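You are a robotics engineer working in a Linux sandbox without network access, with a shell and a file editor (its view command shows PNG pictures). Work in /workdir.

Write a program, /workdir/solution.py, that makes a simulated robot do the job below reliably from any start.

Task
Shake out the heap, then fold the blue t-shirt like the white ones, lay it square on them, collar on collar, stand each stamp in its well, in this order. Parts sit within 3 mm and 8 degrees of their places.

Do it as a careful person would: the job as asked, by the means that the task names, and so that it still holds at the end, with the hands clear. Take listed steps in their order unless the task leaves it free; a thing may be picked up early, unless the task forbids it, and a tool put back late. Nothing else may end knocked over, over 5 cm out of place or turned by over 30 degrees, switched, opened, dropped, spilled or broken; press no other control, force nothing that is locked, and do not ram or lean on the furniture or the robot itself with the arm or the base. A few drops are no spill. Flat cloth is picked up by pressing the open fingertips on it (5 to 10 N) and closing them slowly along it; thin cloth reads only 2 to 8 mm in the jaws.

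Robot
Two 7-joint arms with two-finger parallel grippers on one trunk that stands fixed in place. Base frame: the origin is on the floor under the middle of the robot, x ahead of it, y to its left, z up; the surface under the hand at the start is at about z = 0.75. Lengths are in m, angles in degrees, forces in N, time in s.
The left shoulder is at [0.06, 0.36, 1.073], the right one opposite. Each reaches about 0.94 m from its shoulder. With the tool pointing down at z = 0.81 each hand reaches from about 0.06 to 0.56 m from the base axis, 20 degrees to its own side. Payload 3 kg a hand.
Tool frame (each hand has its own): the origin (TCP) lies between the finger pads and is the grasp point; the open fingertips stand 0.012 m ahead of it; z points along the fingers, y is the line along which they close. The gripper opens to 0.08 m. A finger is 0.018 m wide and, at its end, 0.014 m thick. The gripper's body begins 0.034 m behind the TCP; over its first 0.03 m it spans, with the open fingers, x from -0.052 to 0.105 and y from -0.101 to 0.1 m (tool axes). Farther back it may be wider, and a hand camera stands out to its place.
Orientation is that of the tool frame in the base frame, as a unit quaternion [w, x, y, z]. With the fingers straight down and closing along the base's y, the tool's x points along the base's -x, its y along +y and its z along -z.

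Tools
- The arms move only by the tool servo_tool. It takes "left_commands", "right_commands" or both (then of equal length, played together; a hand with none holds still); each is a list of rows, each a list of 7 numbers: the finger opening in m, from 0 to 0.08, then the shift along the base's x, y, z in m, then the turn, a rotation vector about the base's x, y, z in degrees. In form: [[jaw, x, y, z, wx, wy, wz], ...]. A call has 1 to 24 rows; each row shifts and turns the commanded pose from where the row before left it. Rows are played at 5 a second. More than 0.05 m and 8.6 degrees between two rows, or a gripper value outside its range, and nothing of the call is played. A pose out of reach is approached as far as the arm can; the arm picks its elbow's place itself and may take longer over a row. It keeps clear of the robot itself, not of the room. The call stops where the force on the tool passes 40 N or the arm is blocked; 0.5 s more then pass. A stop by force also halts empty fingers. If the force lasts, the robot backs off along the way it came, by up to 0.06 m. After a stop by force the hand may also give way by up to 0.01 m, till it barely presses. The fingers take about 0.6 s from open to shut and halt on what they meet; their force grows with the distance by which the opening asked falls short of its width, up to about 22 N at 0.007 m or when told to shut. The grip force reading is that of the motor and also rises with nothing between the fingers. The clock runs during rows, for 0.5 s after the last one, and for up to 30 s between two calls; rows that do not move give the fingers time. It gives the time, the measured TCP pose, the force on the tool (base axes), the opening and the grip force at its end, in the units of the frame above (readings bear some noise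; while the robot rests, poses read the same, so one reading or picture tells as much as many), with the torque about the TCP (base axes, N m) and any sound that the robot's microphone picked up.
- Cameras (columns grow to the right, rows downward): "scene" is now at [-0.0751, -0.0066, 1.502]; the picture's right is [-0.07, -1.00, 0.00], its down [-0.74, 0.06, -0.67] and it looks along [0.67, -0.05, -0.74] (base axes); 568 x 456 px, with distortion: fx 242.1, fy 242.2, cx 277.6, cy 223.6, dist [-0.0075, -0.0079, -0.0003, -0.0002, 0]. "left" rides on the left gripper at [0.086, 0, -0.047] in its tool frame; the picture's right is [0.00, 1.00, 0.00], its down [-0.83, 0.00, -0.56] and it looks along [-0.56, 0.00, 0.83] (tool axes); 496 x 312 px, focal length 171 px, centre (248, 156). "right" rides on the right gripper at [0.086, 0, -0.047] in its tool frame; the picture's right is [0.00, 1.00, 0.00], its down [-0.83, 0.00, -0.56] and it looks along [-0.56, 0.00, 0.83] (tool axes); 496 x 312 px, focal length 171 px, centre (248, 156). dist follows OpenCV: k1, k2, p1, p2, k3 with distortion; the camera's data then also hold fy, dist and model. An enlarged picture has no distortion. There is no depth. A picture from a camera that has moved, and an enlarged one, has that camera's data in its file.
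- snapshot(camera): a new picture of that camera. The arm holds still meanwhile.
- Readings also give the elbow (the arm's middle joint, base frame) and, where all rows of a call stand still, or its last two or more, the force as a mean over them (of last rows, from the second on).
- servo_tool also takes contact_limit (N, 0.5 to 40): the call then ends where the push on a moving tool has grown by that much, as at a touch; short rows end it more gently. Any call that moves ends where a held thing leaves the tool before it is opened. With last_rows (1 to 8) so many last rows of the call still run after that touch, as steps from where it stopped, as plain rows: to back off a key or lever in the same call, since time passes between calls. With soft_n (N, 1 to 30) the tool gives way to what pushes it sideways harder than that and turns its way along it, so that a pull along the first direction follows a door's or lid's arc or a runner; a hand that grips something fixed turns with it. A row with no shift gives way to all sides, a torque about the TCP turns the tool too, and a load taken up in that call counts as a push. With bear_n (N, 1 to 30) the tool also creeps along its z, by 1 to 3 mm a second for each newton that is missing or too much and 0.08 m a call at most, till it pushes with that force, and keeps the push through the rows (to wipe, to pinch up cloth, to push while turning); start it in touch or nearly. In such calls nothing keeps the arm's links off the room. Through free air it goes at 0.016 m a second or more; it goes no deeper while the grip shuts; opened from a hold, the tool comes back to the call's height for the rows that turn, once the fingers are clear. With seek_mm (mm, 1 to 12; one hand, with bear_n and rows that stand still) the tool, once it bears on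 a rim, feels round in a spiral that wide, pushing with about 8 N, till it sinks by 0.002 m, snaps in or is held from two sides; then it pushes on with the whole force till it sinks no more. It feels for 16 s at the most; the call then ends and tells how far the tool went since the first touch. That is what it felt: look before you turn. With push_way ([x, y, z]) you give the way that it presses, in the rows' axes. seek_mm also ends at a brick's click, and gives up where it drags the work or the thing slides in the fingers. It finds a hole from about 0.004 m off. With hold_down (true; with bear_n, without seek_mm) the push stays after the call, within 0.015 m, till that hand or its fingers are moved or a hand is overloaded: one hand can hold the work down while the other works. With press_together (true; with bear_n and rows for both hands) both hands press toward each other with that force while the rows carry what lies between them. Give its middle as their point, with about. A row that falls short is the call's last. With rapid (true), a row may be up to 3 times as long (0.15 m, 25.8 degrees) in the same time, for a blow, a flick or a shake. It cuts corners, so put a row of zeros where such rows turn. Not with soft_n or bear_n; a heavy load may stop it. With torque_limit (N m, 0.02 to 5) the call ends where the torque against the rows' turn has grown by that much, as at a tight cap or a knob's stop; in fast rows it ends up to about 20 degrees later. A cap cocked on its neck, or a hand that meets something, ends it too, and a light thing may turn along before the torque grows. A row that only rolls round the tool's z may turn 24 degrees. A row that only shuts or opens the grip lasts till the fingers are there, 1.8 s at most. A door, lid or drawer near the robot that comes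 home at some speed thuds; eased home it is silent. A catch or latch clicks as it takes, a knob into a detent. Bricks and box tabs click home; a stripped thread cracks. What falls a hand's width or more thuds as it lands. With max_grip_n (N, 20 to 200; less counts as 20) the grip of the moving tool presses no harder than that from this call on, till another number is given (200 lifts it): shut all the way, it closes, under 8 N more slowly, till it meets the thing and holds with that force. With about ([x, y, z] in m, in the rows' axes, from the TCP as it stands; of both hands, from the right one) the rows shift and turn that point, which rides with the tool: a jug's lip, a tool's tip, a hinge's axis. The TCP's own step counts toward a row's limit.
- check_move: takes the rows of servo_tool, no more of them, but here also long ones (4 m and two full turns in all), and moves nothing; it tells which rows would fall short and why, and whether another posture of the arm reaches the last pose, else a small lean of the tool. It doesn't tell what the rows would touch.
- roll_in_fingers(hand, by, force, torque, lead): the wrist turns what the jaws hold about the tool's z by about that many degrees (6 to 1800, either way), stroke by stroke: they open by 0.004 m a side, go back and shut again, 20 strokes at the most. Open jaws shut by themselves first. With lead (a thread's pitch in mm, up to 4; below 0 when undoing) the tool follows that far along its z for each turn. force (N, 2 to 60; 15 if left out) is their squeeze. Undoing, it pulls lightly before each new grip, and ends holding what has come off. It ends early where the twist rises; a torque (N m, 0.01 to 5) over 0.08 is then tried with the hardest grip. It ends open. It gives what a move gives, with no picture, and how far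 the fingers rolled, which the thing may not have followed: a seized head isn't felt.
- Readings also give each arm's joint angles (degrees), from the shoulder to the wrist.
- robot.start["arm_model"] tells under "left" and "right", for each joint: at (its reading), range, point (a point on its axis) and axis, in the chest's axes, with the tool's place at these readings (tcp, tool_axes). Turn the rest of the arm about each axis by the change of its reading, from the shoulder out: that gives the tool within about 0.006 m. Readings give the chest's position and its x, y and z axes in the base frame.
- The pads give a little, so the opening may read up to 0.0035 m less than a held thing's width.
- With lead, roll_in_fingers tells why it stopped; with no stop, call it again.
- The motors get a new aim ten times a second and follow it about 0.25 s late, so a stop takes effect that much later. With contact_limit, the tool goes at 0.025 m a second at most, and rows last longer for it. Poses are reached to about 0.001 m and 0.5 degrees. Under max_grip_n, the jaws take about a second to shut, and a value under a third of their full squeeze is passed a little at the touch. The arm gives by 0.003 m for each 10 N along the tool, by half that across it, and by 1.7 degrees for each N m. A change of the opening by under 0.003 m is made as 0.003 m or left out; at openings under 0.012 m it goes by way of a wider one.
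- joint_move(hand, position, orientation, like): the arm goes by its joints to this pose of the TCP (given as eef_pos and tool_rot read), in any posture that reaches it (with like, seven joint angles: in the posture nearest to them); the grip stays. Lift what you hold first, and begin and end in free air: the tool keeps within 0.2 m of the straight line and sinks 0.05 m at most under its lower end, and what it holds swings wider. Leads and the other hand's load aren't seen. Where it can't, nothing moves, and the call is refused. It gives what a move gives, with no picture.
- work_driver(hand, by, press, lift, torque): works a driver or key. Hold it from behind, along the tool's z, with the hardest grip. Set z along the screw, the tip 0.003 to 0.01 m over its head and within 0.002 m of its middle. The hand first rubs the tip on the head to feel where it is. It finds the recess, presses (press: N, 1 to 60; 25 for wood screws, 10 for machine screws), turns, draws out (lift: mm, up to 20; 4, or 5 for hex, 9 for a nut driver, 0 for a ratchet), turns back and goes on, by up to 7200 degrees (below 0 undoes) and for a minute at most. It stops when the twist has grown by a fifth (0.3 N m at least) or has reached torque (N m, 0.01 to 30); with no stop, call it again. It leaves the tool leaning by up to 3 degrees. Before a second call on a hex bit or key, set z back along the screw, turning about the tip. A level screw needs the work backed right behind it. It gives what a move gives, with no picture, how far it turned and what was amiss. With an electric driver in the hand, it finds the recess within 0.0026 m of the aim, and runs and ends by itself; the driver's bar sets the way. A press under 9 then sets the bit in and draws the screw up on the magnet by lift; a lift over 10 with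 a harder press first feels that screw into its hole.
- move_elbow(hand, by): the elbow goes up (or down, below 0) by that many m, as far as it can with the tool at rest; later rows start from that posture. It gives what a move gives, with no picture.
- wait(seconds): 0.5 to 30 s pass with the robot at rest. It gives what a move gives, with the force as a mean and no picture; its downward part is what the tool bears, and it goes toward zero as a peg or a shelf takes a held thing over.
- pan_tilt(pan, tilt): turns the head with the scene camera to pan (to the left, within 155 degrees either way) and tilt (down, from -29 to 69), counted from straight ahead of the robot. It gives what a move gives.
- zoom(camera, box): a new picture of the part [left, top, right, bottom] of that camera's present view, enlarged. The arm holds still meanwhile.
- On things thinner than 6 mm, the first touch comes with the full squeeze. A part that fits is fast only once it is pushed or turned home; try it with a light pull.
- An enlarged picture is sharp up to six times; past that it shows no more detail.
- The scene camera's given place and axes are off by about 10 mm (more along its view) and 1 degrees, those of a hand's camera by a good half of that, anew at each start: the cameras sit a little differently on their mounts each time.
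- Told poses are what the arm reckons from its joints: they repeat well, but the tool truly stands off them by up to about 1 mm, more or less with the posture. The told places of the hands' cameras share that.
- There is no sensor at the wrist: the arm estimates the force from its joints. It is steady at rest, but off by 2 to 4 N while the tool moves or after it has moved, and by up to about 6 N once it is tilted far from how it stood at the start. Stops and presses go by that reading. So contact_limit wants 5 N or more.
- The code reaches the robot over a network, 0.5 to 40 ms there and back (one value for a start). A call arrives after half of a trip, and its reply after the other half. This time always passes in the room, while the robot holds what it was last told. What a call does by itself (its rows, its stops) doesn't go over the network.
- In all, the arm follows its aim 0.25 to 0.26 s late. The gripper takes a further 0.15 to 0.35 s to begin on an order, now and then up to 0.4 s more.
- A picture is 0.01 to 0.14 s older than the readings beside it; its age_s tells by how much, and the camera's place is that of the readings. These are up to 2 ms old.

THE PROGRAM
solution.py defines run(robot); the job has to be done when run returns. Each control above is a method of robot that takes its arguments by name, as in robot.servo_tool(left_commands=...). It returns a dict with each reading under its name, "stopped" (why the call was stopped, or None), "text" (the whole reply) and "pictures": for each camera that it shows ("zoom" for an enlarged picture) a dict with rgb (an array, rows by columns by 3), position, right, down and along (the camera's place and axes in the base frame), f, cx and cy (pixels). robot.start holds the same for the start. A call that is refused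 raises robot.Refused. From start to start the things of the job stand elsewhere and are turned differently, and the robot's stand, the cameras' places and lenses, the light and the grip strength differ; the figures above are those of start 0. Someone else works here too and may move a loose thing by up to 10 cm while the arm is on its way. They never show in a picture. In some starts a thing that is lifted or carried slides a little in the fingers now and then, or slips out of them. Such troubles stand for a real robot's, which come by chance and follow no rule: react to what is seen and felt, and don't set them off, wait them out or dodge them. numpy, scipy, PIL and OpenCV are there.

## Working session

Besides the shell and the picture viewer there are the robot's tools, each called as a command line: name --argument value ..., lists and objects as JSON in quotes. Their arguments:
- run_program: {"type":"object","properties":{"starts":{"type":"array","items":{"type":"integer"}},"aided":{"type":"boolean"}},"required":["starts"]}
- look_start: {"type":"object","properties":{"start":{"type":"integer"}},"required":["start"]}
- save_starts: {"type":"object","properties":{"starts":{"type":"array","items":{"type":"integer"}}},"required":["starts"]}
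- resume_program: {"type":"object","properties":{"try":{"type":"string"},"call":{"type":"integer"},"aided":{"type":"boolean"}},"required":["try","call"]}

Start 0 reads:
time_s: 0.0
left_eef_pos: [0.6162, 0.2257, 1.0711]
left_tool_rot: [-0.001, 0.001, 1.0, -0.001]
left_wrist_force: [0.0, 0.0, 0.0]
left_wrist_torque: [0.0, 0.0, 0.0]
left_width: 0.0801
left_finger_force: 0.0
left_joint angles: [8.9, 4.3, 4.8, 113.2, -0.3, 62.6, 13.8]
left_elbow: [0.163, 0.3369, 1.3819]
right_eef_pos: [0.5378, -0.2389, 1.1002]
right_tool_rot: [0.0, 0.0, 1.0, -0.001]
right_wrist_force: [0.0, 0.0, 0.0]
right_wrist_torque: [0.0, 0.0, 0.0]
right_width: 0.0801
right_finger_force: 0.1
right_joint angles: [8.5, -10.6, 5.5, 126.2, 1.1, 64.4, 13.4]
right_elbow: [0.0811, -0.3489, 1.399]
chest position: [-0.0001, -0.0001, 1.073]
chest axes: [[1.0, -0.0002, 0.0], [0.0002, 1.0, 0.0], [0.0, 0.0, 1.0]]
head pan, tilt: [-4.3, 47.8]
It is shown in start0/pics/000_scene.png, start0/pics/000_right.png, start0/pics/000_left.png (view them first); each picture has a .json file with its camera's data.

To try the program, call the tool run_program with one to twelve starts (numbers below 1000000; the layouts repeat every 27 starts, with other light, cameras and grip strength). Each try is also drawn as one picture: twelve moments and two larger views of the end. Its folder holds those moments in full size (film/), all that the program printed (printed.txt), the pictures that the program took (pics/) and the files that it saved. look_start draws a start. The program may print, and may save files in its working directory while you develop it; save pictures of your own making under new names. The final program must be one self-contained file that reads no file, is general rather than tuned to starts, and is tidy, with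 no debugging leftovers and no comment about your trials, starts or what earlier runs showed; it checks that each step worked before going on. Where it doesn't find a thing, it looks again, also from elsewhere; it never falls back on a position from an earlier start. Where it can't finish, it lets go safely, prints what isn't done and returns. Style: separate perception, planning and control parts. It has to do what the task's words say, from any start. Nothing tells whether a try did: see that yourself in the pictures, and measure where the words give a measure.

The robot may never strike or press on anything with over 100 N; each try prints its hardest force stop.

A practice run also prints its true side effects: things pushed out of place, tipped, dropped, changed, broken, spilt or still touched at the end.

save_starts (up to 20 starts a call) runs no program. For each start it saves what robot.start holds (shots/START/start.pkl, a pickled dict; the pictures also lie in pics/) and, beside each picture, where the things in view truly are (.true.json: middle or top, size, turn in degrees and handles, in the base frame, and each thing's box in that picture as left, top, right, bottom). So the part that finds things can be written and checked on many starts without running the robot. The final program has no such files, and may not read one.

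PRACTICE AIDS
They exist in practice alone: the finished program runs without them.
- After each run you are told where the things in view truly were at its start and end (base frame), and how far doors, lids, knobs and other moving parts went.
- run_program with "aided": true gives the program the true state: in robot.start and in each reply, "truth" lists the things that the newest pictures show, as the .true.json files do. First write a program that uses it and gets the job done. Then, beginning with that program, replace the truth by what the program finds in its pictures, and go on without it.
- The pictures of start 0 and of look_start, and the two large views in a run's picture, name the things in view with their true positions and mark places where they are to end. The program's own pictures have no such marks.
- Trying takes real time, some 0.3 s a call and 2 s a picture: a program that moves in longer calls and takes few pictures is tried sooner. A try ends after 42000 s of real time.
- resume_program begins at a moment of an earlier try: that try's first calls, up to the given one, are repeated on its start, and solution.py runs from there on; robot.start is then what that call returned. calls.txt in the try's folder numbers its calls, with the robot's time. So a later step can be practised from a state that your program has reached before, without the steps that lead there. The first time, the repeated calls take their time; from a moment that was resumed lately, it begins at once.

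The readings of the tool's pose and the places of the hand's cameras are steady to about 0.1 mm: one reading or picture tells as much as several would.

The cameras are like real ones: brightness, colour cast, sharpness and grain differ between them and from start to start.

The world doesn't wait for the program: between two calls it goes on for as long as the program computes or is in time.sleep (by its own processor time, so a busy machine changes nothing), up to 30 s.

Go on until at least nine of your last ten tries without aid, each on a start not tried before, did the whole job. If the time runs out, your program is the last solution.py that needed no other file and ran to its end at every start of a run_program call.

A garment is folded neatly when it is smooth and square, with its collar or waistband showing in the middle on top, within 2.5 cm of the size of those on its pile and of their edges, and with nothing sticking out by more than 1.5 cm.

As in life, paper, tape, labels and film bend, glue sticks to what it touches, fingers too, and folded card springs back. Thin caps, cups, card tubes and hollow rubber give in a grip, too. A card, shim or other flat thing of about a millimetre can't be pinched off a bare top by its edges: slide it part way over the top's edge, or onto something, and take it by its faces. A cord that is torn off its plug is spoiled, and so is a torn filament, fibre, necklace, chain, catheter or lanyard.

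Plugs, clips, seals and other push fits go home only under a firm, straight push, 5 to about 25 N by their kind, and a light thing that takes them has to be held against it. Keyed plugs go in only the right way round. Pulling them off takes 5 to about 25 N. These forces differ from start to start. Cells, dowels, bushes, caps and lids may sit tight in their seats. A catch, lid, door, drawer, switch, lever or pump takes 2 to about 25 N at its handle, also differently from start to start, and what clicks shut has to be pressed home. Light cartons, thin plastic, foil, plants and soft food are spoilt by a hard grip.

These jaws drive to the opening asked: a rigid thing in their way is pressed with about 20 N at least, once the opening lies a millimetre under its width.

```bash
cd /workdir; ls -laR . | head -50; nproc; free -g; python3 -c "import sys; print(sys.version)"; pip list 2>/dev/null | head -50
```

```text
.:
total 16
drwxr-xr-x  4 agent agent 4096 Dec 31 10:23 .
drwxr-xr-x 22 root  root  4096 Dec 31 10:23 ..
drwxr-xr-x  2 agent agent 4096 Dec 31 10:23 pics
drwxr-xr-x  3 agent agent 4096 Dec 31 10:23 start0

./pics:
total 8
drwxr-xr-x 2 agent agent 4096 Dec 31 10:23 .
drwxr-xr-x 4 agent agent 4096 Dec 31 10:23 ..

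./start0:
total 12
drwxr-xr-x 3 agent agent 4096 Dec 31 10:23 .
drwxr-xr-x 4 agent agent 4096 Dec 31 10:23 ..
drwxr-xr-x 2 agent agent 4096 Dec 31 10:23 pics

./start0/pics:
total 816
drwxr-xr-x 2 agent agent   4096 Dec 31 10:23 .
drwxr-xr-x 3 agent agent   4096 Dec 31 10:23 ..
-rw-r--r-- 1 agent agent    193 Jan  1  1970 000_left.json
-rw-r--r-- 1 agent agent 245231 Jan  1  1970 000_left.png
-rw-r--r-- 1 agent agent    197 Jan  1  1970 000_right.json
-rw-r--r-- 1 agent agent 211902 Jan  1  1970 000_right.png
-rw-r--r-- 1 agent agent    281 Jan  1  1970 000_scene.json
-rw-r--r-- 1 agent agent 353980 Jan  1  1970 000_scene.png
2
               total        used        free      shared  buff/cache   available
Mem:               3           0           3           0           0           3
Swap:              0           0           0
3.13.15 (main, Aug  5 2026, 12:25:43) [GCC 15.3.0]
```

View /workdir/start0/pics/000_scene.png

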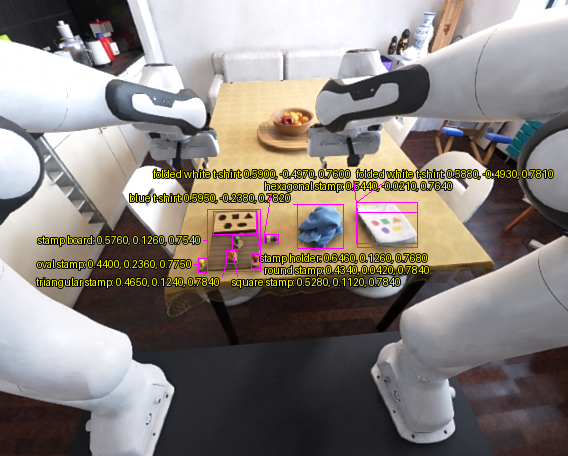

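View /workdir/start0/pics/000_right.png

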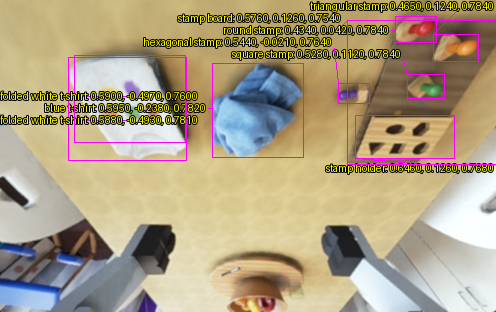

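View /workdir/start0/pics/000_left.png

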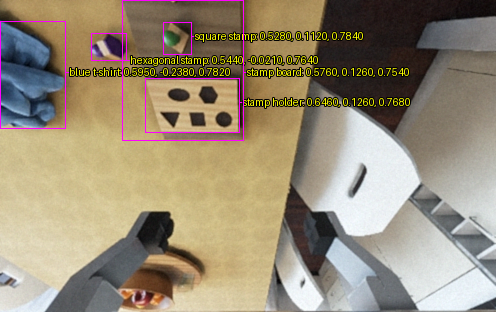

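save_starts --starts '[0,1,2,3,4,5,6,7,8,9,10,11,12,13,14,15,16,17,18,19]'

```text
shots/0: start.pkl, pics/000_scene.true.json, pics/000_right.true.json, pics/000_left.true.json
shots/1: start.pkl, pics/000_scene.true.json, pics/000_right.true.json, pics/000_left.true.json
shots/2: start.pkl, pics/000_scene.true.json, pics/000_right.true.json, pics/000_left.true.json
shots/3: start.pkl, pics/000_scene.true.json, pics/000_right.true.json, pics/000_left.true.json
shots/4: start.pkl, pics/000_scene.true.json, pics/000_right.true.json, pics/000_left.true.json
shots/5: start.pkl, pics/000_scene.true.json, pics/000_right.true.json, pics/000_left.true.json
shots/6: start.pkl, pics/000_scene.true.json, pics/000_right.true.json, pics/000_left.true.json
shots/7: start.pkl, pics/000_scene.true.json, pics/000_right.true.json, pics/000_left.true.json
shots/8: start.pkl, pics/000_scene.true.json, pics/000_right.true.json, pics/000_left.true.json
shots/9: start.pkl, pics/000_scene.true.json, pics/000_right.true.json, pics/000_left.true.json
shots/10: start.pkl, pics/000_scene.true.json, pics/000_right.true.json, pics/000_left.true.json
shots/11: start.pkl, pics/000_scene.true.json, pics/000_right.true.json, pics/000_left.true.json
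shots/12: start.pkl, pics/000_scene.true.json, pics/000_right.true.json, pics/000_left.true.json
shots/13: start.pkl, pics/000_scene.true.json, pics/000_right.true.json, pics/000_left.true.json
shots/14: start.pkl, pics/000_scene.true.json, pics/000_right.true.json, pics/000_left.true.json
shots/15: start.pkl, pics/000_scene.true.json, pics/000_right.true.json, pics/000_left.true.json
shots/16: start.pkl, pics/000_scene.true.json, pics/000_right.true.json, pics/000_left.true.json
shots/17: start.pkl, pics/000_scene.true.json, pics/000_right.true.json, pics/000_left.true.json
shots/18: start.pkl, pics/000_scene.true.json, pics/000_right.true.json, pics/000_left.true.json
shots/19: start.pkl, pics/000_scene.true.json, pics/000_right.true.json, pics/000_left.true.json
```

save_starts --starts '[20,21,22,23,24,25,26,27,28,29,30,31,32,33,34,35,36,37,38,39]'

```text
shots/20: start.pkl, pics/000_scene.true.json, pics/000_right.true.json, pics/000_left.true.json
shots/21: start.pkl, pics/000_scene.true.json, pics/000_right.true.json, pics/000_left.true.json
shots/22: start.pkl, pics/000_scene.true.json, pics/000_right.true.json, pics/000_left.true.json
shots/23: start.pkl, pics/000_scene.true.json, pics/000_right.true.json, pics/000_left.true.json
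shots/24: start.pkl, pics/000_scene.true.json, pics/000_right.true.json, pics/000_left.true.json
shots/25: start.pkl, pics/000_scene.true.json, pics/000_right.true.json, pics/000_left.true.json
shots/26: start.pkl, pics/000_scene.true.json, pics/000_right.true.json, pics/000_left.true.json
shots/27: start.pkl, pics/000_scene.true.json, pics/000_right.true.json, pics/000_left.true.json
shots/28: start.pkl, pics/000_scene.true.json, pics/000_right.true.json, pics/000_left.true.json
shots/29: start.pkl, pics/000_scene.true.json, pics/000_right.true.json, pics/000_left.true.json
shots/30: start.pkl, pics/000_scene.true.json, pics/000_right.true.json, pics/000_left.true.json
shots/31: start.pkl, pics/000_scene.true.json, pics/000_right.true.json, pics/000_left.true.json
shots/32: start.pkl, pics/000_scene.true.json, pics/000_right.true.json, pics/000_left.true.json
shots/33: start.pkl, pics/000_scene.true.json, pics/000_right.true.json, pics/000_left.true.json
shots/34: start.pkl, pics/000_scene.true.json, pics/000_right.true.json, pics/000_left.true.json
shots/35: start.pkl, pics/000_scene.true.json, pics/000_right.true.json, pics/000_left.true.json
shots/36: start.pkl, pics/000_scene.true.json, pics/000_right.true.json, pics/000_left.true.json
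shots/37: start.pkl, pics/000_scene.true.json, pics/000_right.true.json, pics/000_left.true.json
shots/38: start.pkl, pics/000_scene.true.json, pics/000_right.true.json, pics/000_left.true.json
shots/39: start.pkl, pics/000_scene.true.json, pics/000_right.true.json, pics/000_left.true.json
```

```bash
cd /workdir; mkdir -p dev v; cat > dev/ov.py <<'E'
import json,sys,pickle
import numpy as np
from PIL import Image, ImageDraw
for s in range(28):
    t=json.load(open(f'shots/{s}/pics/000_scene.true.json'))['things']
    d=pickle.load(open(f'shots/{s}/start.pkl','rb'))
    print('==',s,d['left_eef_pos'],d['right_eef_pos'],d['head pan, tilt'],d['chest position'])
    for x in t:
        print('  ',x['name'],x['centre'],x.get('size'),x.get('yaw'),x.get('tilt'),x.get('foot_top_z'),x.get('lies_open',''), [k for k in x if k not in('name','centre','size','yaw','tilt','foot_top_z','box','corners','own_corners','lies_open','neck','top_z')] or '')
E
python3 dev/ov.py
```

```text
== 0 [0.6162, 0.2257, 1.0711] [0.5378, -0.2389, 1.1002] [-4.3, 47.8] [-0.0001, -0.0001, 1.073]
   blue t-shirt [0.595, -0.238, 0.782] None None None None 0.2 
   stamp holder [0.646, 0.126, 0.768] [0.172, 0.108, 0.018] -90.0 0 [0.759, 0.777]  
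   round stamp [0.434, 0.042, 0.784] [0.036, 0.036, 0.051] -55.0 0 [0.759, 0.81]  
   square stamp [0.528, 0.112, 0.784] [0.031, 0.031, 0.051] 146.0 0 [0.759, 0.81]  
   triangular stamp [0.465, 0.124, 0.784] [0.041, 0.036, 0.051] -115.0 0 [0.759, 0.81]  
   hexagonal stamp [0.544, -0.021, 0.764] [0.039, 0.034, 0.051] -147.0 104 [0.733, 0.795]  
   oval stamp [0.44, 0.236, 0.775] [0.044, 0.026, 0.051] 153.0 0 [0.75, 0.801]  
   stamp board [0.576, 0.126, 0.754] [0.19, 0.31, 0.009] -90.0 0 [0.75, 0.759]  
   folded white t-shirt [0.588, -0.493, 0.781] [0.189, 0.229, 0.021] -83.0 0 [0.771, 0.792]  
   folded white t-shirt [0.59, -0.497, 0.76] [0.189, 0.229, 0.021] -85.0 0 [0.748, 0.772]  
== 1 [0.6616, 0.1641, 1.0719] [0.5511, -0.2965, 1.1152] [-7.5, 50.4] [0.0001, 0.0001, 1.0728]
   blue t-shirt [0.545, -0.288, 0.782] None None None None 0.2 
   stamp holder [0.596, 0.076, 0.768] [0.172, 0.108, 0.018] -90.0 0 [0.759, 0.777]  
   round stamp [0.489, -0.039, 0.779] [0.036, 0.036, 0.051] 54.0 18 [0.747, 0.811]  
   square stamp [0.361, 0.184, 0.775] [0.031, 0.031, 0.051] -132.0 0 [0.75, 0.801]  
   triangular stamp [0.39, -0.008, 0.784] [0.041, 0.036, 0.051] 178.0 0 [0.759, 0.81]  
   hexagonal stamp [0.478, 0.103, 0.784] [0.039, 0.034, 0.051] -27.0 0 [0.759, 0.81]  
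   oval stamp [0.47, 0.184, 0.781] [0.044, 0.026, 0.051] -87.0 21 [0.749, 0.813]  
   stamp board [0.526, 0.076, 0.754] [0.19, 0.31, 0.009] -90.0 0 [0.75, 0.759]  
== 2 [0.5642, 0.2811, 1.043] [0.5387, -0.1812, 1.0284] [-2.2, 46.8] [0.0, 0.0, 1.0731]
   blue t-shirt [0.647, -0.22, 0.782] None None None None 0.2 
   stamp holder [0.696, 0.126, 0.768] [0.172, 0.108, 0.018] -90.0 0 [0.759, 0.777]  
   round stamp [0.496, 0.032, 0.784] [0.036, 0.036, 0.051] -129.0 0 [0.759, 0.81]  
   square stamp [0.566, 0.2, 0.784] [0.031, 0.031, 0.051] -50.0 0 [0.759, 0.81]  
   triangular stamp [0.515, 0.124, 0.784] [0.041, 0.036, 0.051] -115.0 0 [0.759, 0.81]  
   hexagonal stamp [0.571, 0.042, 0.784] [0.039, 0.034, 0.051] -41.0 0 [0.759, 0.81]  
   oval stamp [0.476, 0.2, 0.784] [0.044, 0.026, 0.051] -94.0 0 [0.759, 0.81]  
   stamp board [0.626, 0.126, 0.754] [0.19, 0.31, 0.009] -90.0 0 [0.75, 0.759]  
== 3 [0.5774, 0.1509, 1.0313] [0.5096, -0.287, 1.0152] [-9.4, 48.3] [0.0, -0.0, 1.0732]
   blue t-shirt [0.595, -0.288, 0.782] None None None None 0.2 
   stamp holder [0.646, 0.076, 0.768] [0.172, 0.108, 0.018] -90.0 0 [0.759, 0.777]  
   round stamp [0.447, -0.041, 0.779] [0.036, 0.036, 0.051] 29.0 17 [0.748, 0.811]  
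   square stamp [0.555, 0.127, 0.784] [0.031, 0.031, 0.051] -146.0 0 [0.759, 0.81]  
   triangular stamp [0.465, 0.074, 0.784] [0.041, 0.036, 0.051] -115.0 0 [0.759, 0.81]  
   hexagonal stamp [0.485, 0.141, 0.784] [0.039, 0.034, 0.051] 172.0 0 [0.759, 0.81]  
   oval stamp [0.433, 0.183, 0.782] [0.044, 0.026, 0.051] 86.0 24 [0.749, 0.814]  
   stamp board [0.576, 0.076, 0.754] [0.19, 0.31, 0.009] -90.0 0 [0.75, 0.759]  
   folded white t-shirt [0.555, -0.586, 0.781] [0.189, 0.229, 0.021] -89.0 0 [0.771, 0.792]  
   folded white t-shirt [0.554, -0.595, 0.76] [0.189, 0.229, 0.021] -91.0 0 [0.748, 0.772]  
== 4 [0.5341, 0.3779, 1.0934] [0.5552, -0.1035, 1.0921] [4.0, 48.9] [-0.0001, -0.0, 1.0728]
   blue t-shirt [0.595, -0.088, 0.782] None None None None 0.2 
   stamp holder [0.646, 0.276, 0.768] [0.172, 0.108, 0.018] -90.0 0 [0.759, 0.777]  
   round stamp [0.42, 0.124, 0.765] [0.036, 0.036, 0.051] -176.0 106 [0.735, 0.794]  
   square stamp [0.532, 0.365, 0.784] [0.031, 0.031, 0.051] 111.0 0 [0.759, 0.81]  
   triangular stamp [0.51, 0.207, 0.784] [0.041, 0.036, 0.051] -90.0 0 [0.759, 0.81]  
   hexagonal stamp [0.55, 0.26, 0.784] [0.039, 0.034, 0.051] 11.0 0 [0.759, 0.81]  
   oval stamp [0.427, 0.256, 0.784] [0.044, 0.026, 0.051] -75.0 0 [0.759, 0.81]  
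   stamp board [0.576, 0.276, 0.754] [0.19, 0.31, 0.009] -90.0 0 [0.75, 0.759]  
   folded white t-shirt [0.581, -0.42, 0.781] [0.189, 0.229, 0.021] -80.0 0 [0.771, 0.792]  
== 5 [0.4931, 0.29, 1.0423] [0.5748, -0.1828, 1.0331] [1.4, 46.3] [0.0001, 0.0, 1.0728]
   blue t-shirt [0.647, -0.12, 0.782] None None None None 0.2 
   stamp holder [0.696, 0.226, 0.768] [0.172, 0.108, 0.018] -90.0 0 [0.759, 0.777]  
   round stamp [0.597, 0.07, 0.765] [0.036, 0.036, 0.051] -161.0 106 [0.734, 0.796]  
   square stamp [0.584, 0.258, 0.784] [0.031, 0.031, 0.051] -70.0 0 [0.759, 0.81]  
   triangular stamp [0.512, 0.152, 0.784] [0.041, 0.036, 0.051] 162.0 0 [0.759, 0.81]  
   hexagonal stamp [0.475, 0.224, 0.784] [0.039, 0.034, 0.051] 17.0 0 [0.759, 0.81]  
   oval stamp [0.453, 0.308, 0.78] [0.044, 0.026, 0.051] 16.0 17 [0.749, 0.812]  
   stamp board [0.626, 0.226, 0.754] [0.19, 0.31, 0.009] -90.0 0 [0.75, 0.759]  
   folded white t-shirt [0.63, -0.411, 0.781] [0.189, 0.229, 0.021] -114.0 0 [0.771, 0.792]  
   folded white t-shirt [0.624, -0.413, 0.76] [0.189, 0.229, 0.021] -117.0 0 [0.748, 0.772]  
== 6 [0.4824, 0.2489, 1.0767] [0.5437, -0.1961, 1.0244] [7.3, 38.6] [0.0001, 0.0, 1.0731]
   blue t-shirt [0.647, -0.17, 0.782] None None None None 0.2 
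   stamp holder [0.696, 0.176, 0.768] [0.172, 0.108, 0.018] -90.0 0 [0.759, 0.777]  
   round stamp [0.472, 0.062, 0.779] [0.036, 0.036, 0.051] 102.0 19 [0.749, 0.81]  
   square stamp [0.473, 0.165, 0.784] [0.031, 0.031, 0.051] -159.0 0 [0.759, 0.81]  
   triangular stamp [0.54, 0.109, 0.784] [0.041, 0.036, 0.051] -86.0 0 [0.759, 0.81]  
   hexagonal stamp [0.601, 0.109, 0.784] [0.039, 0.034, 0.051] -39.0 0 [0.759, 0.81]  
   oval stamp [0.588, 0.321, 0.762] [0.044, 0.026, 0.051] 145.0 96 [0.745, 0.779]  
   stamp board [0.626, 0.176, 0.754] [0.19, 0.31, 0.009] -90.0 0 [0.75, 0.759]  
   folded white t-shirt [0.604, -0.518, 0.781] [0.189, 0.229, 0.021] -67.0 0 [0.771, 0.792]  
   folded white t-shirt [0.607, -0.527, 0.76] [0.189, 0.229, 0.021] -69.0 0 [0.748, 0.772]  
== 7 [0.5909, 0.2139, 1.117] [0.5067, -0.2506, 1.1172] [-3.1, 47.9] [0.0, -0.0002, 1.0728]
   blue t-shirt [0.595, -0.238, 0.782] None None None None 0.2 
   stamp holder [0.646, 0.126, 0.768] [0.172, 0.108, 0.018] -90.0 0 [0.759, 0.777]  
   round stamp [0.427, 0.048, 0.784] [0.036, 0.036, 0.051] -133.0 0 [0.759, 0.81]  
   square stamp [0.53, 0.213, 0.784] [0.031, 0.031, 0.051] 34.0 0 [0.759, 0.81]  
   triangular stamp [0.521, 0.143, 0.784] [0.041, 0.036, 0.051] 62.0 0 [0.759, 0.81]  
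   hexagonal stamp [0.508, -0.021, 0.764] [0.039, 0.034, 0.051] -36.0 104 [0.733, 0.795]  
   oval stamp [0.48, 0.283, 0.762] [0.044, 0.026, 0.051] 173.0 96 [0.745, 0.779]  
   stamp board [0.576, 0.126, 0.754] [0.19, 0.31, 0.009] -90.0 0 [0.75, 0.759]  
== 8 [0.6226, 0.2811, 1.0543] [0.4949, -0.2031, 1.0963] [-1.2, 46.7] [0.0, 0.0, 1.073]
   blue t-shirt [0.645, -0.238, 0.782] None None None None 0.2 
   stamp holder [0.696, 0.126, 0.768] [0.172, 0.108, 0.018] -90.0 0 [0.759, 0.777]  
   round stamp [0.508, 0.064, 0.784] [0.036, 0.036, 0.051] -90.0 0 [0.759, 0.81]  
   square stamp [0.605, 0.18, 0.784] [0.031, 0.031, 0.051] -102.0 0 [0.759, 0.81]  
   triangular stamp [0.588, 0.085, 0.784] [0.041, 0.036, 0.051] -37.0 0 [0.759, 0.81]  
   hexagonal stamp [0.597, 0.245, 0.779] [0.039, 0.034, 0.051] 18.0 16 [0.75, 0.808]  
   oval stamp [0.475, 0.204, 0.784] [0.044, 0.026, 0.051] -149.0 0 [0.759, 0.81]  
   stamp board [0.626, 0.126, 0.754] [0.19, 0.31, 0.009] -90.0 0 [0.75, 0.759]  
== 9 [0.6789, 0.1048, 1.0843] [0.5223, -0.3112, 1.0646] [-11.1, 45.7] [0.0, -0.0, 1.073]
   blue t-shirt [0.645, -0.288, 0.782] None None None None 0.2 
   stamp holder [0.696, 0.076, 0.768] [0.172, 0.108, 0.018] -90.0 0 [0.759, 0.777]  
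   round stamp [0.551, -0.078, 0.765] [0.036, 0.036, 0.051] 3.0 106 [0.735, 0.794]  
   square stamp [0.47, -0.13, 0.775] [0.031, 0.031, 0.051] 107.0 0 [0.75, 0.801]  
   triangular stamp [0.55, 0.075, 0.784] [0.041, 0.036, 0.051] -80.0 0 [0.759, 0.81]  
   hexagonal stamp [0.5, 0.015, 0.784] [0.039, 0.034, 0.051] 89.0 0 [0.759, 0.81]  
   oval stamp [0.572, 0.144, 0.784] [0.044, 0.026, 0.051] 83.0 0 [0.759, 0.81]  
   stamp board [0.626, 0.076, 0.754] [0.19, 0.31, 0.009] -90.0 0 [0.75, 0.759]  
   folded white t-shirt [0.613, -0.533, 0.781] [0.189, 0.229, 0.021] -68.0 0 [0.771, 0.792]  
   folded white t-shirt [0.615, -0.54, 0.76] [0.189, 0.229, 0.021] -71.0 0 [0.748, 0.772]  
== 10 [0.4756, 0.2623, 1.0527] [0.6391, -0.2175, 1.0556] [-1.5, 48.1] [0.0001, -0.0, 1.0729]
   blue t-shirt [0.645, -0.138, 0.782] None None None None 0.2 
   stamp holder [0.696, 0.226, 0.768] [0.172, 0.108, 0.018] -90.0 0 [0.759, 0.777]  
   round stamp [0.481, 0.073, 0.765] [0.036, 0.036, 0.051] 177.0 106 [0.74, 0.79]  
   square stamp [0.45, 0.24, 0.779] [0.031, 0.031, 0.051] 170.0 22 [0.749, 0.808]  
   triangular stamp [0.515, 0.224, 0.784] [0.041, 0.036, 0.051] -115.0 0 [0.759, 0.81]  
   hexagonal stamp [0.607, 0.157, 0.784] [0.039, 0.034, 0.051] 75.0 0 [0.759, 0.81]  
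   oval stamp [0.595, 0.287, 0.784] [0.044, 0.026, 0.051] -170.0 0 [0.759, 0.81]  
   stamp board [0.626, 0.226, 0.754] [0.19, 0.31, 0.009] -90.0 0 [0.75, 0.759]  
   folded white t-shirt [0.627, -0.434, 0.781] [0.189, 0.229, 0.021] -80.0 0 [0.771, 0.792]  
   folded white t-shirt [0.629, -0.436, 0.76] [0.189, 0.229, 0.021] -83.0 0 [0.748, 0.772]  
== 11 [0.5583, 0.2498, 1.0407] [0.4752, -0.223, 1.0412] [-3.2, 46.6] [0.0001, 0.0003, 1.0729]
   blue t-shirt [0.647, -0.22, 0.782] None None None None 0.2 
   stamp holder [0.696, 0.126, 0.768] [0.172, 0.108, 0.018] -90.0 0 [0.759, 0.777]  
   round stamp [0.523, 0.05, 0.784] [0.036, 0.036, 0.051] -172.0 0 [0.759, 0.81]  
   square stamp [0.475, 0.2, 0.784] [0.031, 0.031, 0.051] 33.0 0 [0.759, 0.81]  
   triangular stamp [0.531, 0.113, 0.784] [0.041, 0.036, 0.051] 49.0 0 [0.759, 0.81]  
   hexagonal stamp [0.592, 0.103, 0.784] [0.039, 0.034, 0.051] 102.0 0 [0.759, 0.81]  
   oval stamp [0.535, 0.285, 0.762] [0.044, 0.026, 0.051] -177.0 96 [0.745, 0.779]  
   stamp board [0.626, 0.126, 0.754] [0.19, 0.31, 0.009] -90.0 0 [0.75, 0.759]  
   folded white t-shirt [0.609, -0.552, 0.781] [0.189, 0.229, 0.021] -109.0 0 [0.771, 0.792]  
== 12 [0.6521, 0.1742, 1.0615] [0.5454, -0.2268, 1.1119] [-7.9, 47.9] [0.0002, 0.0, 1.0729]
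   blue t-shirt [0.595, -0.238, 0.782] None None None None 0.2 
   stamp holder [0.646, 0.126, 0.768] [0.172, 0.108, 0.018] -90.0 0 [0.759, 0.777]  
   round stamp [0.55, 0.196, 0.784] [0.036, 0.036, 0.051] -159.0 0 [0.759, 0.81]  
   square stamp [0.519, 0.033, 0.784] [0.031, 0.031, 0.051] 150.0 0 [0.759, 0.81]  
   triangular stamp [0.465, 0.124, 0.784] [0.041, 0.036, 0.051] -115.0 0 [0.759, 0.81]  
   hexagonal stamp [0.551, 0.098, 0.784] [0.039, 0.034, 0.051] 40.0 0 [0.759, 0.81]  
   oval stamp [0.464, -0.029, 0.762] [0.044, 0.026, 0.051] 5.0 96 [0.745, 0.779]  
   stamp board [0.576, 0.126, 0.754] [0.19, 0.31, 0.009] -90.0 0 [0.75, 0.759]  
== 13 [0.4568, 0.2934, 1.1114] [0.4976, -0.1727, 1.09] [-0.3, 48.8] [-0.0002, 0.0001, 1.0731]
   blue t-shirt [0.597, -0.17, 0.782] None None None None 0.2 
   stamp holder [0.646, 0.176, 0.768] [0.172, 0.108, 0.018] -90.0 0 [0.759, 0.777]  
   round stamp [0.495, 0.256, 0.784] [0.036, 0.036, 0.051] -160.0 0 [0.759, 0.81]  
   square stamp [0.551, 0.222, 0.784] [0.031, 0.031, 0.051] -104.0 0 [0.759, 0.81]  
   triangular stamp [0.465, 0.174, 0.784] [0.041, 0.036, 0.051] -115.0 0 [0.759, 0.81]  
   hexagonal stamp [0.537, 0.124, 0.784] [0.039, 0.034, 0.051] 21.0 0 [0.759, 0.81]  
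   oval stamp [0.412, 0.284, 0.775] [0.044, 0.026, 0.051] -100.0 0 [0.75, 0.801]  
   stamp board [0.576, 0.176, 0.754] [0.19, 0.31, 0.009] -90.0 0 [0.75, 0.759]  
== 14 [0.5934, 0.1834, 1.0668] [0.6015, -0.2971, 1.1003] [-3.2, 42.6] [-0.0001, 0.0002, 1.073]
   blue t-shirt [0.695, -0.238, 0.782] None None None None 0.2 
   stamp holder [0.746, 0.126, 0.768] [0.172, 0.108, 0.018] -90.0 0 [0.759, 0.777]  
   round stamp [0.542, 0.042, 0.784] [0.036, 0.036, 0.051] -37.0 0 [0.759, 0.81]  
   square stamp [0.657, 0.196, 0.784] [0.031, 0.031, 0.051] -7.0 0 [0.759, 0.81]  
   triangular stamp [0.655, -0.026, 0.767] [0.041, 0.036, 0.051] 10.0 96 [0.746, 0.787]  
   hexagonal stamp [0.565, 0.21, 0.784] [0.039, 0.034, 0.051] 27.0 0 [0.759, 0.81]  
   oval stamp [0.479, 0.12, 0.761] [0.044, 0.026, 0.051] 121.0 101 [0.742, 0.78]  
   stamp board [0.676, 0.126, 0.754] [0.19, 0.31, 0.009] -90.0 0 [0.75, 0.759]  
   folded white t-shirt [0.714, -0.523, 0.781] [0.189, 0.229, 0.021] -61.0 0 [0.771, 0.792]  
   folded white t-shirt [0.716, -0.534, 0.76] [0.189, 0.229, 0.021] -63.0 0 [0.748, 0.772]  
== 15 [0.4186, 0.297, 1.0873] [0.5549, -0.1603, 1.0722] [-0.5, 50.0] [-0.0001, -0.0, 1.0732]
   blue t-shirt [0.547, -0.12, 0.782] None None None None 0.2 
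   stamp holder [0.596, 0.226, 0.768] [0.172, 0.108, 0.018] -90.0 0 [0.759, 0.777]  
   round stamp [0.408, 0.164, 0.784] [0.036, 0.036, 0.051] -90.0 0 [0.759, 0.81]  
   square stamp [0.492, 0.298, 0.784] [0.031, 0.031, 0.051] 147.0 0 [0.759, 0.81]  
   triangular stamp [0.415, 0.224, 0.784] [0.041, 0.036, 0.051] -115.0 0 [0.759, 0.81]  
   hexagonal stamp [0.46, 0.137, 0.784] [0.039, 0.034, 0.051] -173.0 0 [0.759, 0.81]  
   oval stamp [0.481, 0.203, 0.784] [0.044, 0.026, 0.051] -92.0 0 [0.759, 0.81]  
   stamp board [0.526, 0.226, 0.754] [0.19, 0.31, 0.009] -90.0 0 [0.75, 0.759]  
   folded white t-shirt [0.571, -0.413, 0.781] [0.189, 0.229, 0.021] -112.0 0 [0.771, 0.792]  
   folded white t-shirt [0.565, -0.416, 0.76] [0.189, 0.229, 0.021] -115.0 0 [0.748, 0.772]  
== 16 [0.4945, 0.3606, 1.1024] [0.4085, -0.0397, 1.0676] [9.8, 42.8] [0.0, -0.0, 1.0731]
   blue t-shirt [0.695, -0.088, 0.782] None None None None 0.2 
   stamp holder [0.659, 0.39, 0.766] [0.172, 0.108, 0.018] 90.0 5 [0.75, 0.783]  
   round stamp [0.538, 0.184, 0.784] [0.036, 0.036, 0.051] 92.0 0 [0.759, 0.81]  
   square stamp [0.609, 0.272, 0.784] [0.031, 0.031, 0.051] 3.0 0 [0.759, 0.81]  
   triangular stamp [0.502, 0.306, 0.775] [0.041, 0.036, 0.051] 88.0 0 [0.75, 0.801]  
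   hexagonal stamp [0.56, 0.367, 0.784] [0.039, 0.034, 0.051] 76.0 0 [0.759, 0.81]  
   oval stamp [0.671, 0.149, 0.762] [0.044, 0.026, 0.051] -121.0 96 [0.745, 0.779]  
   stamp board [0.676, 0.276, 0.754] [0.19, 0.31, 0.009] -90.0 0 [0.75, 0.759]  
== 17 [0.5945, 0.2476, 1.0293] [0.5144, -0.1981, 1.0561] [-3.2, 50.0] [-0.0001, -0.0, 1.0727]
   blue t-shirt [0.545, -0.238, 0.782] None None None None 0.2 
   stamp holder [0.596, 0.126, 0.768] [0.172, 0.108, 0.018] -90.0 0 [0.759, 0.777]  
   round stamp [0.474, 0.217, 0.784] [0.036, 0.036, 0.051] 178.0 0 [0.759, 0.81]  
   square stamp [0.527, -0.025, 0.763] [0.031, 0.031, 0.051] -163.0 102 [0.743, 0.784]  
   triangular stamp [0.375, 0.131, 0.784] [0.041, 0.036, 0.051] -135.0 0 [0.759, 0.81]  
   hexagonal stamp [0.398, 0.283, 0.764] [0.039, 0.034, 0.051] -154.0 104 [0.733, 0.795]  
   oval stamp [0.412, -0.008, 0.762] [0.044, 0.026, 0.051] 134.0 96 [0.745, 0.778]  
   stamp board [0.526, 0.126, 0.754] [0.19, 0.31, 0.009] -90.0 0 [0.75, 0.759]  
   folded white t-shirt [0.531, -0.509, 0.781] [0.189, 0.229, 0.021] -69.0 0 [0.771, 0.792]  
   folded white t-shirt [0.533, -0.516, 0.76] [0.189, 0.229, 0.021] -71.0 0 [0.748, 0.772]  
== 18 [0.5932, 0.2112, 1.067] [0.6134, -0.1742, 1.1022] [-3.9, 48.2] [-0.0, 0.0, 1.0729]
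   blue t-shirt [0.595, -0.238, 0.782] None None None None 0.2 
   stamp holder [0.646, 0.126, 0.768] [0.172, 0.108, 0.018] -90.0 0 [0.759, 0.777]  
   round stamp [0.425, 0.203, 0.784] [0.036, 0.036, 0.051] -20.0 0 [0.759, 0.81]  
   square stamp [0.534, 0.158, 0.784] [0.031, 0.031, 0.051] -70.0 0 [0.759, 0.81]  
   triangular stamp [0.465, 0.124, 0.784] [0.041, 0.036, 0.051] -115.0 0 [0.759, 0.81]  
   hexagonal stamp [0.531, 0.051, 0.784] [0.039, 0.034, 0.051] 106.0 0 [0.759, 0.81]  
   oval stamp [0.547, 0.28, 0.762] [0.044, 0.026, 0.051] -18.0 96 [0.745, 0.779]  
   stamp board [0.576, 0.126, 0.754] [0.19, 0.31, 0.009] -90.0 0 [0.75, 0.759]  
== 19 [0.4963, 0.169, 1.0195] [0.5798, -0.2664, 1.0444] [-6.7, 48.6] [0.0001, 0.0, 1.0729]
   blue t-shirt [0.597, -0.22, 0.782] None None None None 0.2 
   stamp holder [0.646, 0.126, 0.768] [0.172, 0.108, 0.018] -90.0 0 [0.759, 0.777]  
   round stamp [0.438, 0.106, 0.784] [0.036, 0.036, 0.051] 152.0 0 [0.759, 0.81]  
   square stamp [0.551, 0.109, 0.784] [0.031, 0.031, 0.051] 68.0 0 [0.759, 0.81]  
   triangular stamp [0.475, 0.208, 0.784] [0.041, 0.036, 0.051] -155.0 0 [0.759, 0.81]  
   hexagonal stamp [0.403, 0.026, 0.779] [0.039, 0.034, 0.051] 152.0 22 [0.746, 0.812]  
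   oval stamp [0.409, 0.239, 0.775] [0.044, 0.026, 0.051] -123.0 0 [0.75, 0.801]  
   stamp board [0.576, 0.126, 0.754] [0.19, 0.31, 0.009] -90.0 0 [0.75, 0.759]  
   folded white t-shirt [0.548, -0.564, 0.781] [0.189, 0.229, 0.021] -68.0 0 [0.771, 0.792]  
   folded white t-shirt [0.55, -0.571, 0.76] [0.189, 0.229, 0.021] -71.0 0 [0.748, 0.772]  
== 20 [0.4454, 0.3265, 1.0438] [0.5308, -0.1537, 1.0533] [2.4, 43.6] [-0.0001, -0.0, 1.0731]
   blue t-shirt [0.695, -0.138, 0.782] None None None None 0.2 
   stamp holder [0.746, 0.226, 0.768] [0.172, 0.108, 0.018] -90.0 0 [0.759, 0.777]  
   round stamp [0.639, 0.231, 0.784] [0.036, 0.036, 0.051] -114.0 0 [0.759, 0.81]  
   square stamp [0.628, 0.314, 0.784] [0.031, 0.031, 0.051] 23.0 0 [0.759, 0.81]  
   triangular stamp [0.565, 0.224, 0.784] [0.041, 0.036, 0.051] -115.0 0 [0.759, 0.81]  
   hexagonal stamp [0.624, 0.15, 0.784] [0.039, 0.034, 0.051] 23.0 0 [0.759, 0.81]  
   oval stamp [0.564, 0.29, 0.784] [0.044, 0.026, 0.051] -30.0 0 [0.759, 0.81]  
   stamp board [0.676, 0.226, 0.754] [0.19, 0.31, 0.009] -90.0 0 [0.75, 0.759]  
   folded white t-shirt [0.67, -0.424, 0.781] [0.189, 0.229, 0.021] -66.0 0 [0.771, 0.792]  
   folded white t-shirt [0.672, -0.433, 0.76] [0.189, 0.229, 0.021] -69.0 0 [0.748, 0.772]  
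== 21 [0.6331, 0.2938, 1.0263] [0.5254, -0.2788, 1.0247] [-13.0, 56.8] [-0.0, -0.0001, 1.073]
   blue t-shirt [0.495, -0.238, 0.782] None None None None 0.2 
   stamp holder [0.546, 0.126, 0.768] [0.172, 0.108, 0.018] -90.0 0 [0.759, 0.777]  
   round stamp [0.336, 0.01, 0.779] [0.036, 0.036, 0.051] 37.0 17 [0.747, 0.811]  
   square stamp [0.432, 0.192, 0.784] [0.031, 0.031, 0.051] 88.0 0 [0.759, 0.81]  
   triangular stamp [0.347, 0.086, 0.784] [0.041, 0.036, 0.051] 8.0 0 [0.759, 0.81]  
   hexagonal stamp [0.413, 0.014, 0.78] [0.039, 0.034, 0.051] 141.0 20 [0.747, 0.812]  
   oval stamp [0.411, 0.118, 0.784] [0.044, 0.026, 0.051] 151.0 0 [0.759, 0.81]  
   stamp board [0.476, 0.126, 0.754] [0.19, 0.31, 0.009] -90.0 0 [0.75, 0.759]  
   folded white t-shirt [0.472, -0.611, 0.781] [0.189, 0.229, 0.021] -71.0 0 [0.771, 0.792]  
   folded white t-shirt [0.475, -0.616, 0.76] [0.189, 0.229, 0.021] -74.0 0 [0.748, 0.772]  
== 22 [0.4717, 0.2124, 1.0902] [0.6043, -0.2647, 1.0833] [-5.6, 48.2] [-0.0001, 0.0001, 1.0732]
   blue t-shirt [0.595, -0.188, 0.782] None None None None 0.2 
   stamp holder [0.646, 0.176, 0.768] [0.172, 0.108, 0.018] -90.0 0 [0.759, 0.777]  
   round stamp [0.466, 0.162, 0.784] [0.036, 0.036, 0.051] -59.0 0 [0.759, 0.81]  
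   square stamp [0.534, 0.208, 0.784] [0.031, 0.031, 0.051] -70.0 0 [0.759, 0.81]  
   triangular stamp [0.529, 0.063, 0.78] [0.041, 0.036, 0.051] -175.0 21 [0.749, 0.81]  
   hexagonal stamp [0.532, 0.14, 0.784] [0.039, 0.034, 0.051] -75.0 0 [0.759, 0.81]  
   oval stamp [0.464, 0.24, 0.784] [0.044, 0.026, 0.051] -30.0 0 [0.759, 0.81]  
   stamp board [0.576, 0.176, 0.754] [0.19, 0.31, 0.009] -90.0 0 [0.75, 0.759]  
   folded white t-shirt [0.566, -0.503, 0.781] [0.189, 0.229, 0.021] -81.0 0 [0.771, 0.792]  
   folded white t-shirt [0.568, -0.505, 0.76] [0.189, 0.229, 0.021] -83.0 0 [0.748, 0.772]  
== 23 [0.4834, 0.3112, 1.0754] [0.5571, -0.1275, 1.0699] [5.3, 49.5] [-0.0, 0.0, 1.073]
   blue t-shirt [0.595, -0.188, 0.782] None None None None 0.2 
   stamp holder [0.646, 0.176, 0.768] [0.172, 0.108, 0.018] -90.0 0 [0.759, 0.777]  
   round stamp [0.45, 0.061, 0.779] [0.036, 0.036, 0.051] -121.0 18 [0.748, 0.811]  
   square stamp [0.426, 0.25, 0.784] [0.031, 0.031, 0.051] 63.0 0 [0.759, 0.81]  
   triangular stamp [0.514, 0.194, 0.784] [0.041, 0.036, 0.051] 22.0 0 [0.759, 0.81]  
   hexagonal stamp [0.552, 0.103, 0.784] [0.039, 0.034, 0.051] -29.0 0 [0.759, 0.81]  
   oval stamp [0.459, 0.325, 0.762] [0.044, 0.026, 0.051] -150.0 96 [0.745, 0.779]  
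   stamp board [0.576, 0.176, 0.754] [0.19, 0.31, 0.009] -90.0 0 [0.75, 0.759]  
== 24 [0.6052, 0.1866, 1.0469] [0.4924, -0.3364, 1.0434] [-3.2, 49.8] [-0.0001, 0.0001, 1.073]
   blue t-shirt [0.597, -0.27, 0.782] None None None None 0.2 
   stamp holder [0.646, 0.076, 0.768] [0.172, 0.108, 0.018] -90.0 0 [0.759, 0.777]  
   round stamp [0.403, -0.02, 0.779] [0.036, 0.036, 0.051] -20.0 19 [0.748, 0.811]  
   square stamp [0.406, 0.224, 0.763] [0.031, 0.031, 0.051] -159.0 102 [0.743, 0.784]  
   triangular stamp [0.403, 0.06, 0.779] [0.041, 0.036, 0.051] 103.0 20 [0.748, 0.811]  
   hexagonal stamp [0.496, 0.075, 0.784] [0.039, 0.034, 0.051] 40.0 0 [0.759, 0.81]  
   oval stamp [0.46, -0.06, 0.762] [0.044, 0.026, 0.051] 118.0 96 [0.745, 0.779]  
   stamp board [0.576, 0.076, 0.754] [0.19, 0.31, 0.009] -90.0 0 [0.75, 0.759]  
   folded white t-shirt [0.596, -0.62, 0.781] [0.189, 0.229, 0.021] -61.0 0 [0.771, 0.792]  
   folded white t-shirt [0.598, -0.632, 0.76] [0.189, 0.229, 0.021] -64.0 0 [0.748, 0.772]  
== 25 [0.5567, 0.1929, 1.0314] [0.6066, -0.3295, 1.034] [-7.0, 52.5] [-0.0001, -0.0001, 1.0731]
   blue t-shirt [0.495, -0.288, 0.782] None None None None 0.2 
   stamp holder [0.546, 0.076, 0.768] [0.172, 0.108, 0.018] -90.0 0 [0.759, 0.777]  
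   round stamp [0.403, -0.039, 0.775] [0.036, 0.036, 0.051] 163.0 0 [0.75, 0.801]  
   square stamp [0.439, 0.17, 0.784] [0.031, 0.031, 0.051] -108.0 0 [0.759, 0.81]  
   triangular stamp [0.337, 0.053, 0.784] [0.041, 0.036, 0.051] -121.0 0 [0.759, 0.81]  
   hexagonal stamp [0.428, 0.067, 0.784] [0.039, 0.034, 0.051] -34.0 0 [0.759, 0.81]  
   oval stamp [0.353, 0.227, 0.762] [0.044, 0.026, 0.051] 153.0 96 [0.745, 0.779]  
   stamp board [0.476, 0.076, 0.754] [0.19, 0.31, 0.009] -90.0 0 [0.75, 0.759]  
   folded white t-shirt [0.499, -0.591, 0.781] [0.189, 0.229, 0.021] -98.0 0 [0.771, 0.792]  
   folded white t-shirt [0.496, -0.604, 0.76] [0.189, 0.229, 0.021] -101.0 0 [0.748, 0.772]  
== 26 [0.4954, 0.2329, 1.0387] [0.528, -0.1566, 1.0423] [-1.2, 47.2] [0.0002, 0.0001, 1.0731]
   blue t-shirt [0.597, -0.17, 0.782] None None None None 0.2 
   stamp holder [0.646, 0.176, 0.768] [0.172, 0.108, 0.018] -90.0 0 [0.759, 0.777]  
   round stamp [0.557, 0.148, 0.784] [0.036, 0.036, 0.051] 20.0 0 [0.759, 0.81]  
   square stamp [0.534, 0.208, 0.784] [0.031, 0.031, 0.051] -70.0 0 [0.759, 0.81]  
   triangular stamp [0.465, 0.174, 0.784] [0.041, 0.036, 0.051] -115.0 0 [0.759, 0.81]  
   hexagonal stamp [0.513, 0.028, 0.764] [0.039, 0.034, 0.051] -33.0 104 [0.733, 0.795]  
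   oval stamp [0.453, 0.285, 0.781] [0.044, 0.026, 0.051] 87.0 20 [0.749, 0.813]  
   stamp board [0.576, 0.176, 0.754] [0.19, 0.31, 0.009] -90.0 0 [0.75, 0.759]  
   folded white t-shirt [0.586, -0.454, 0.781] [0.189, 0.229, 0.021] -115.0 0 [0.771, 0.792]  
   folded white t-shirt [0.58, -0.456, 0.76] [0.189, 0.229, 0.021] -117.0 0 [0.748, 0.772]  
== 27 [0.4817, 0.1961, 1.0501] [0.5818, -0.251, 1.0261] [-6.1, 48.3] [-0.0002, 0.0, 1.0729]
   blue t-shirt [0.595, -0.238, 0.782] None None None None 0.2 
   stamp holder [0.646, 0.126, 0.768] [0.172, 0.108, 0.018] -90.0 0 [0.759, 0.777]  
   round stamp [0.434, 0.042, 0.784] [0.036, 0.036, 0.051] -55.0 0 [0.759, 0.81]  
   square stamp [0.528, 0.112, 0.784] [0.031, 0.031, 0.051] 146.0 0 [0.759, 0.81]  
   triangular stamp [0.465, 0.124, 0.784] [0.041, 0.036, 0.051] -115.0 0 [0.759, 0.81]  
   hexagonal stamp [0.544, -0.021, 0.764] [0.039, 0.034, 0.051] -147.0 104 [0.733, 0.795]  
   oval stamp [0.44, 0.237, 0.775] [0.044, 0.026, 0.051] 153.0 0 [0.75, 0.801]  
   stamp board [0.576, 0.126, 0.754] [0.19, 0.31, 0.009] -90.0 0 [0.75, 0.759]  
   folded white t-shirt [0.588, -0.493, 0.781] [0.189, 0.229, 0.021] -83.0 0 [0.771, 0.792]  
   folded white t-shirt [0.59, -0.496, 0.76] [0.189, 0.229, 0.021] -85.0 0 [0.748, 0.772]  
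```

```bash
cd /workdir; cat > dev/mont.py <<'E'
from PIL import Image, ImageDraw
import sys
for k in range(3):
    M=Image.new('RGB',(3*640,3*440))
    for i in range(9):
        s=k*9+i
        im=Image.open(f'shots/{s}/pics/000_scene.png').crop((124,100,444,320)).resize((640,440),Image.LANCZOS)
        ImageDraw.Draw(im).text((5,5),str(s),fill=(255,0,0))
        M.paste(im,((i%3)*640,(i//3)*440))
    M.save(f'v/m{k}.png')
E
python3 dev/mont.py
```

```text
(no output)
```

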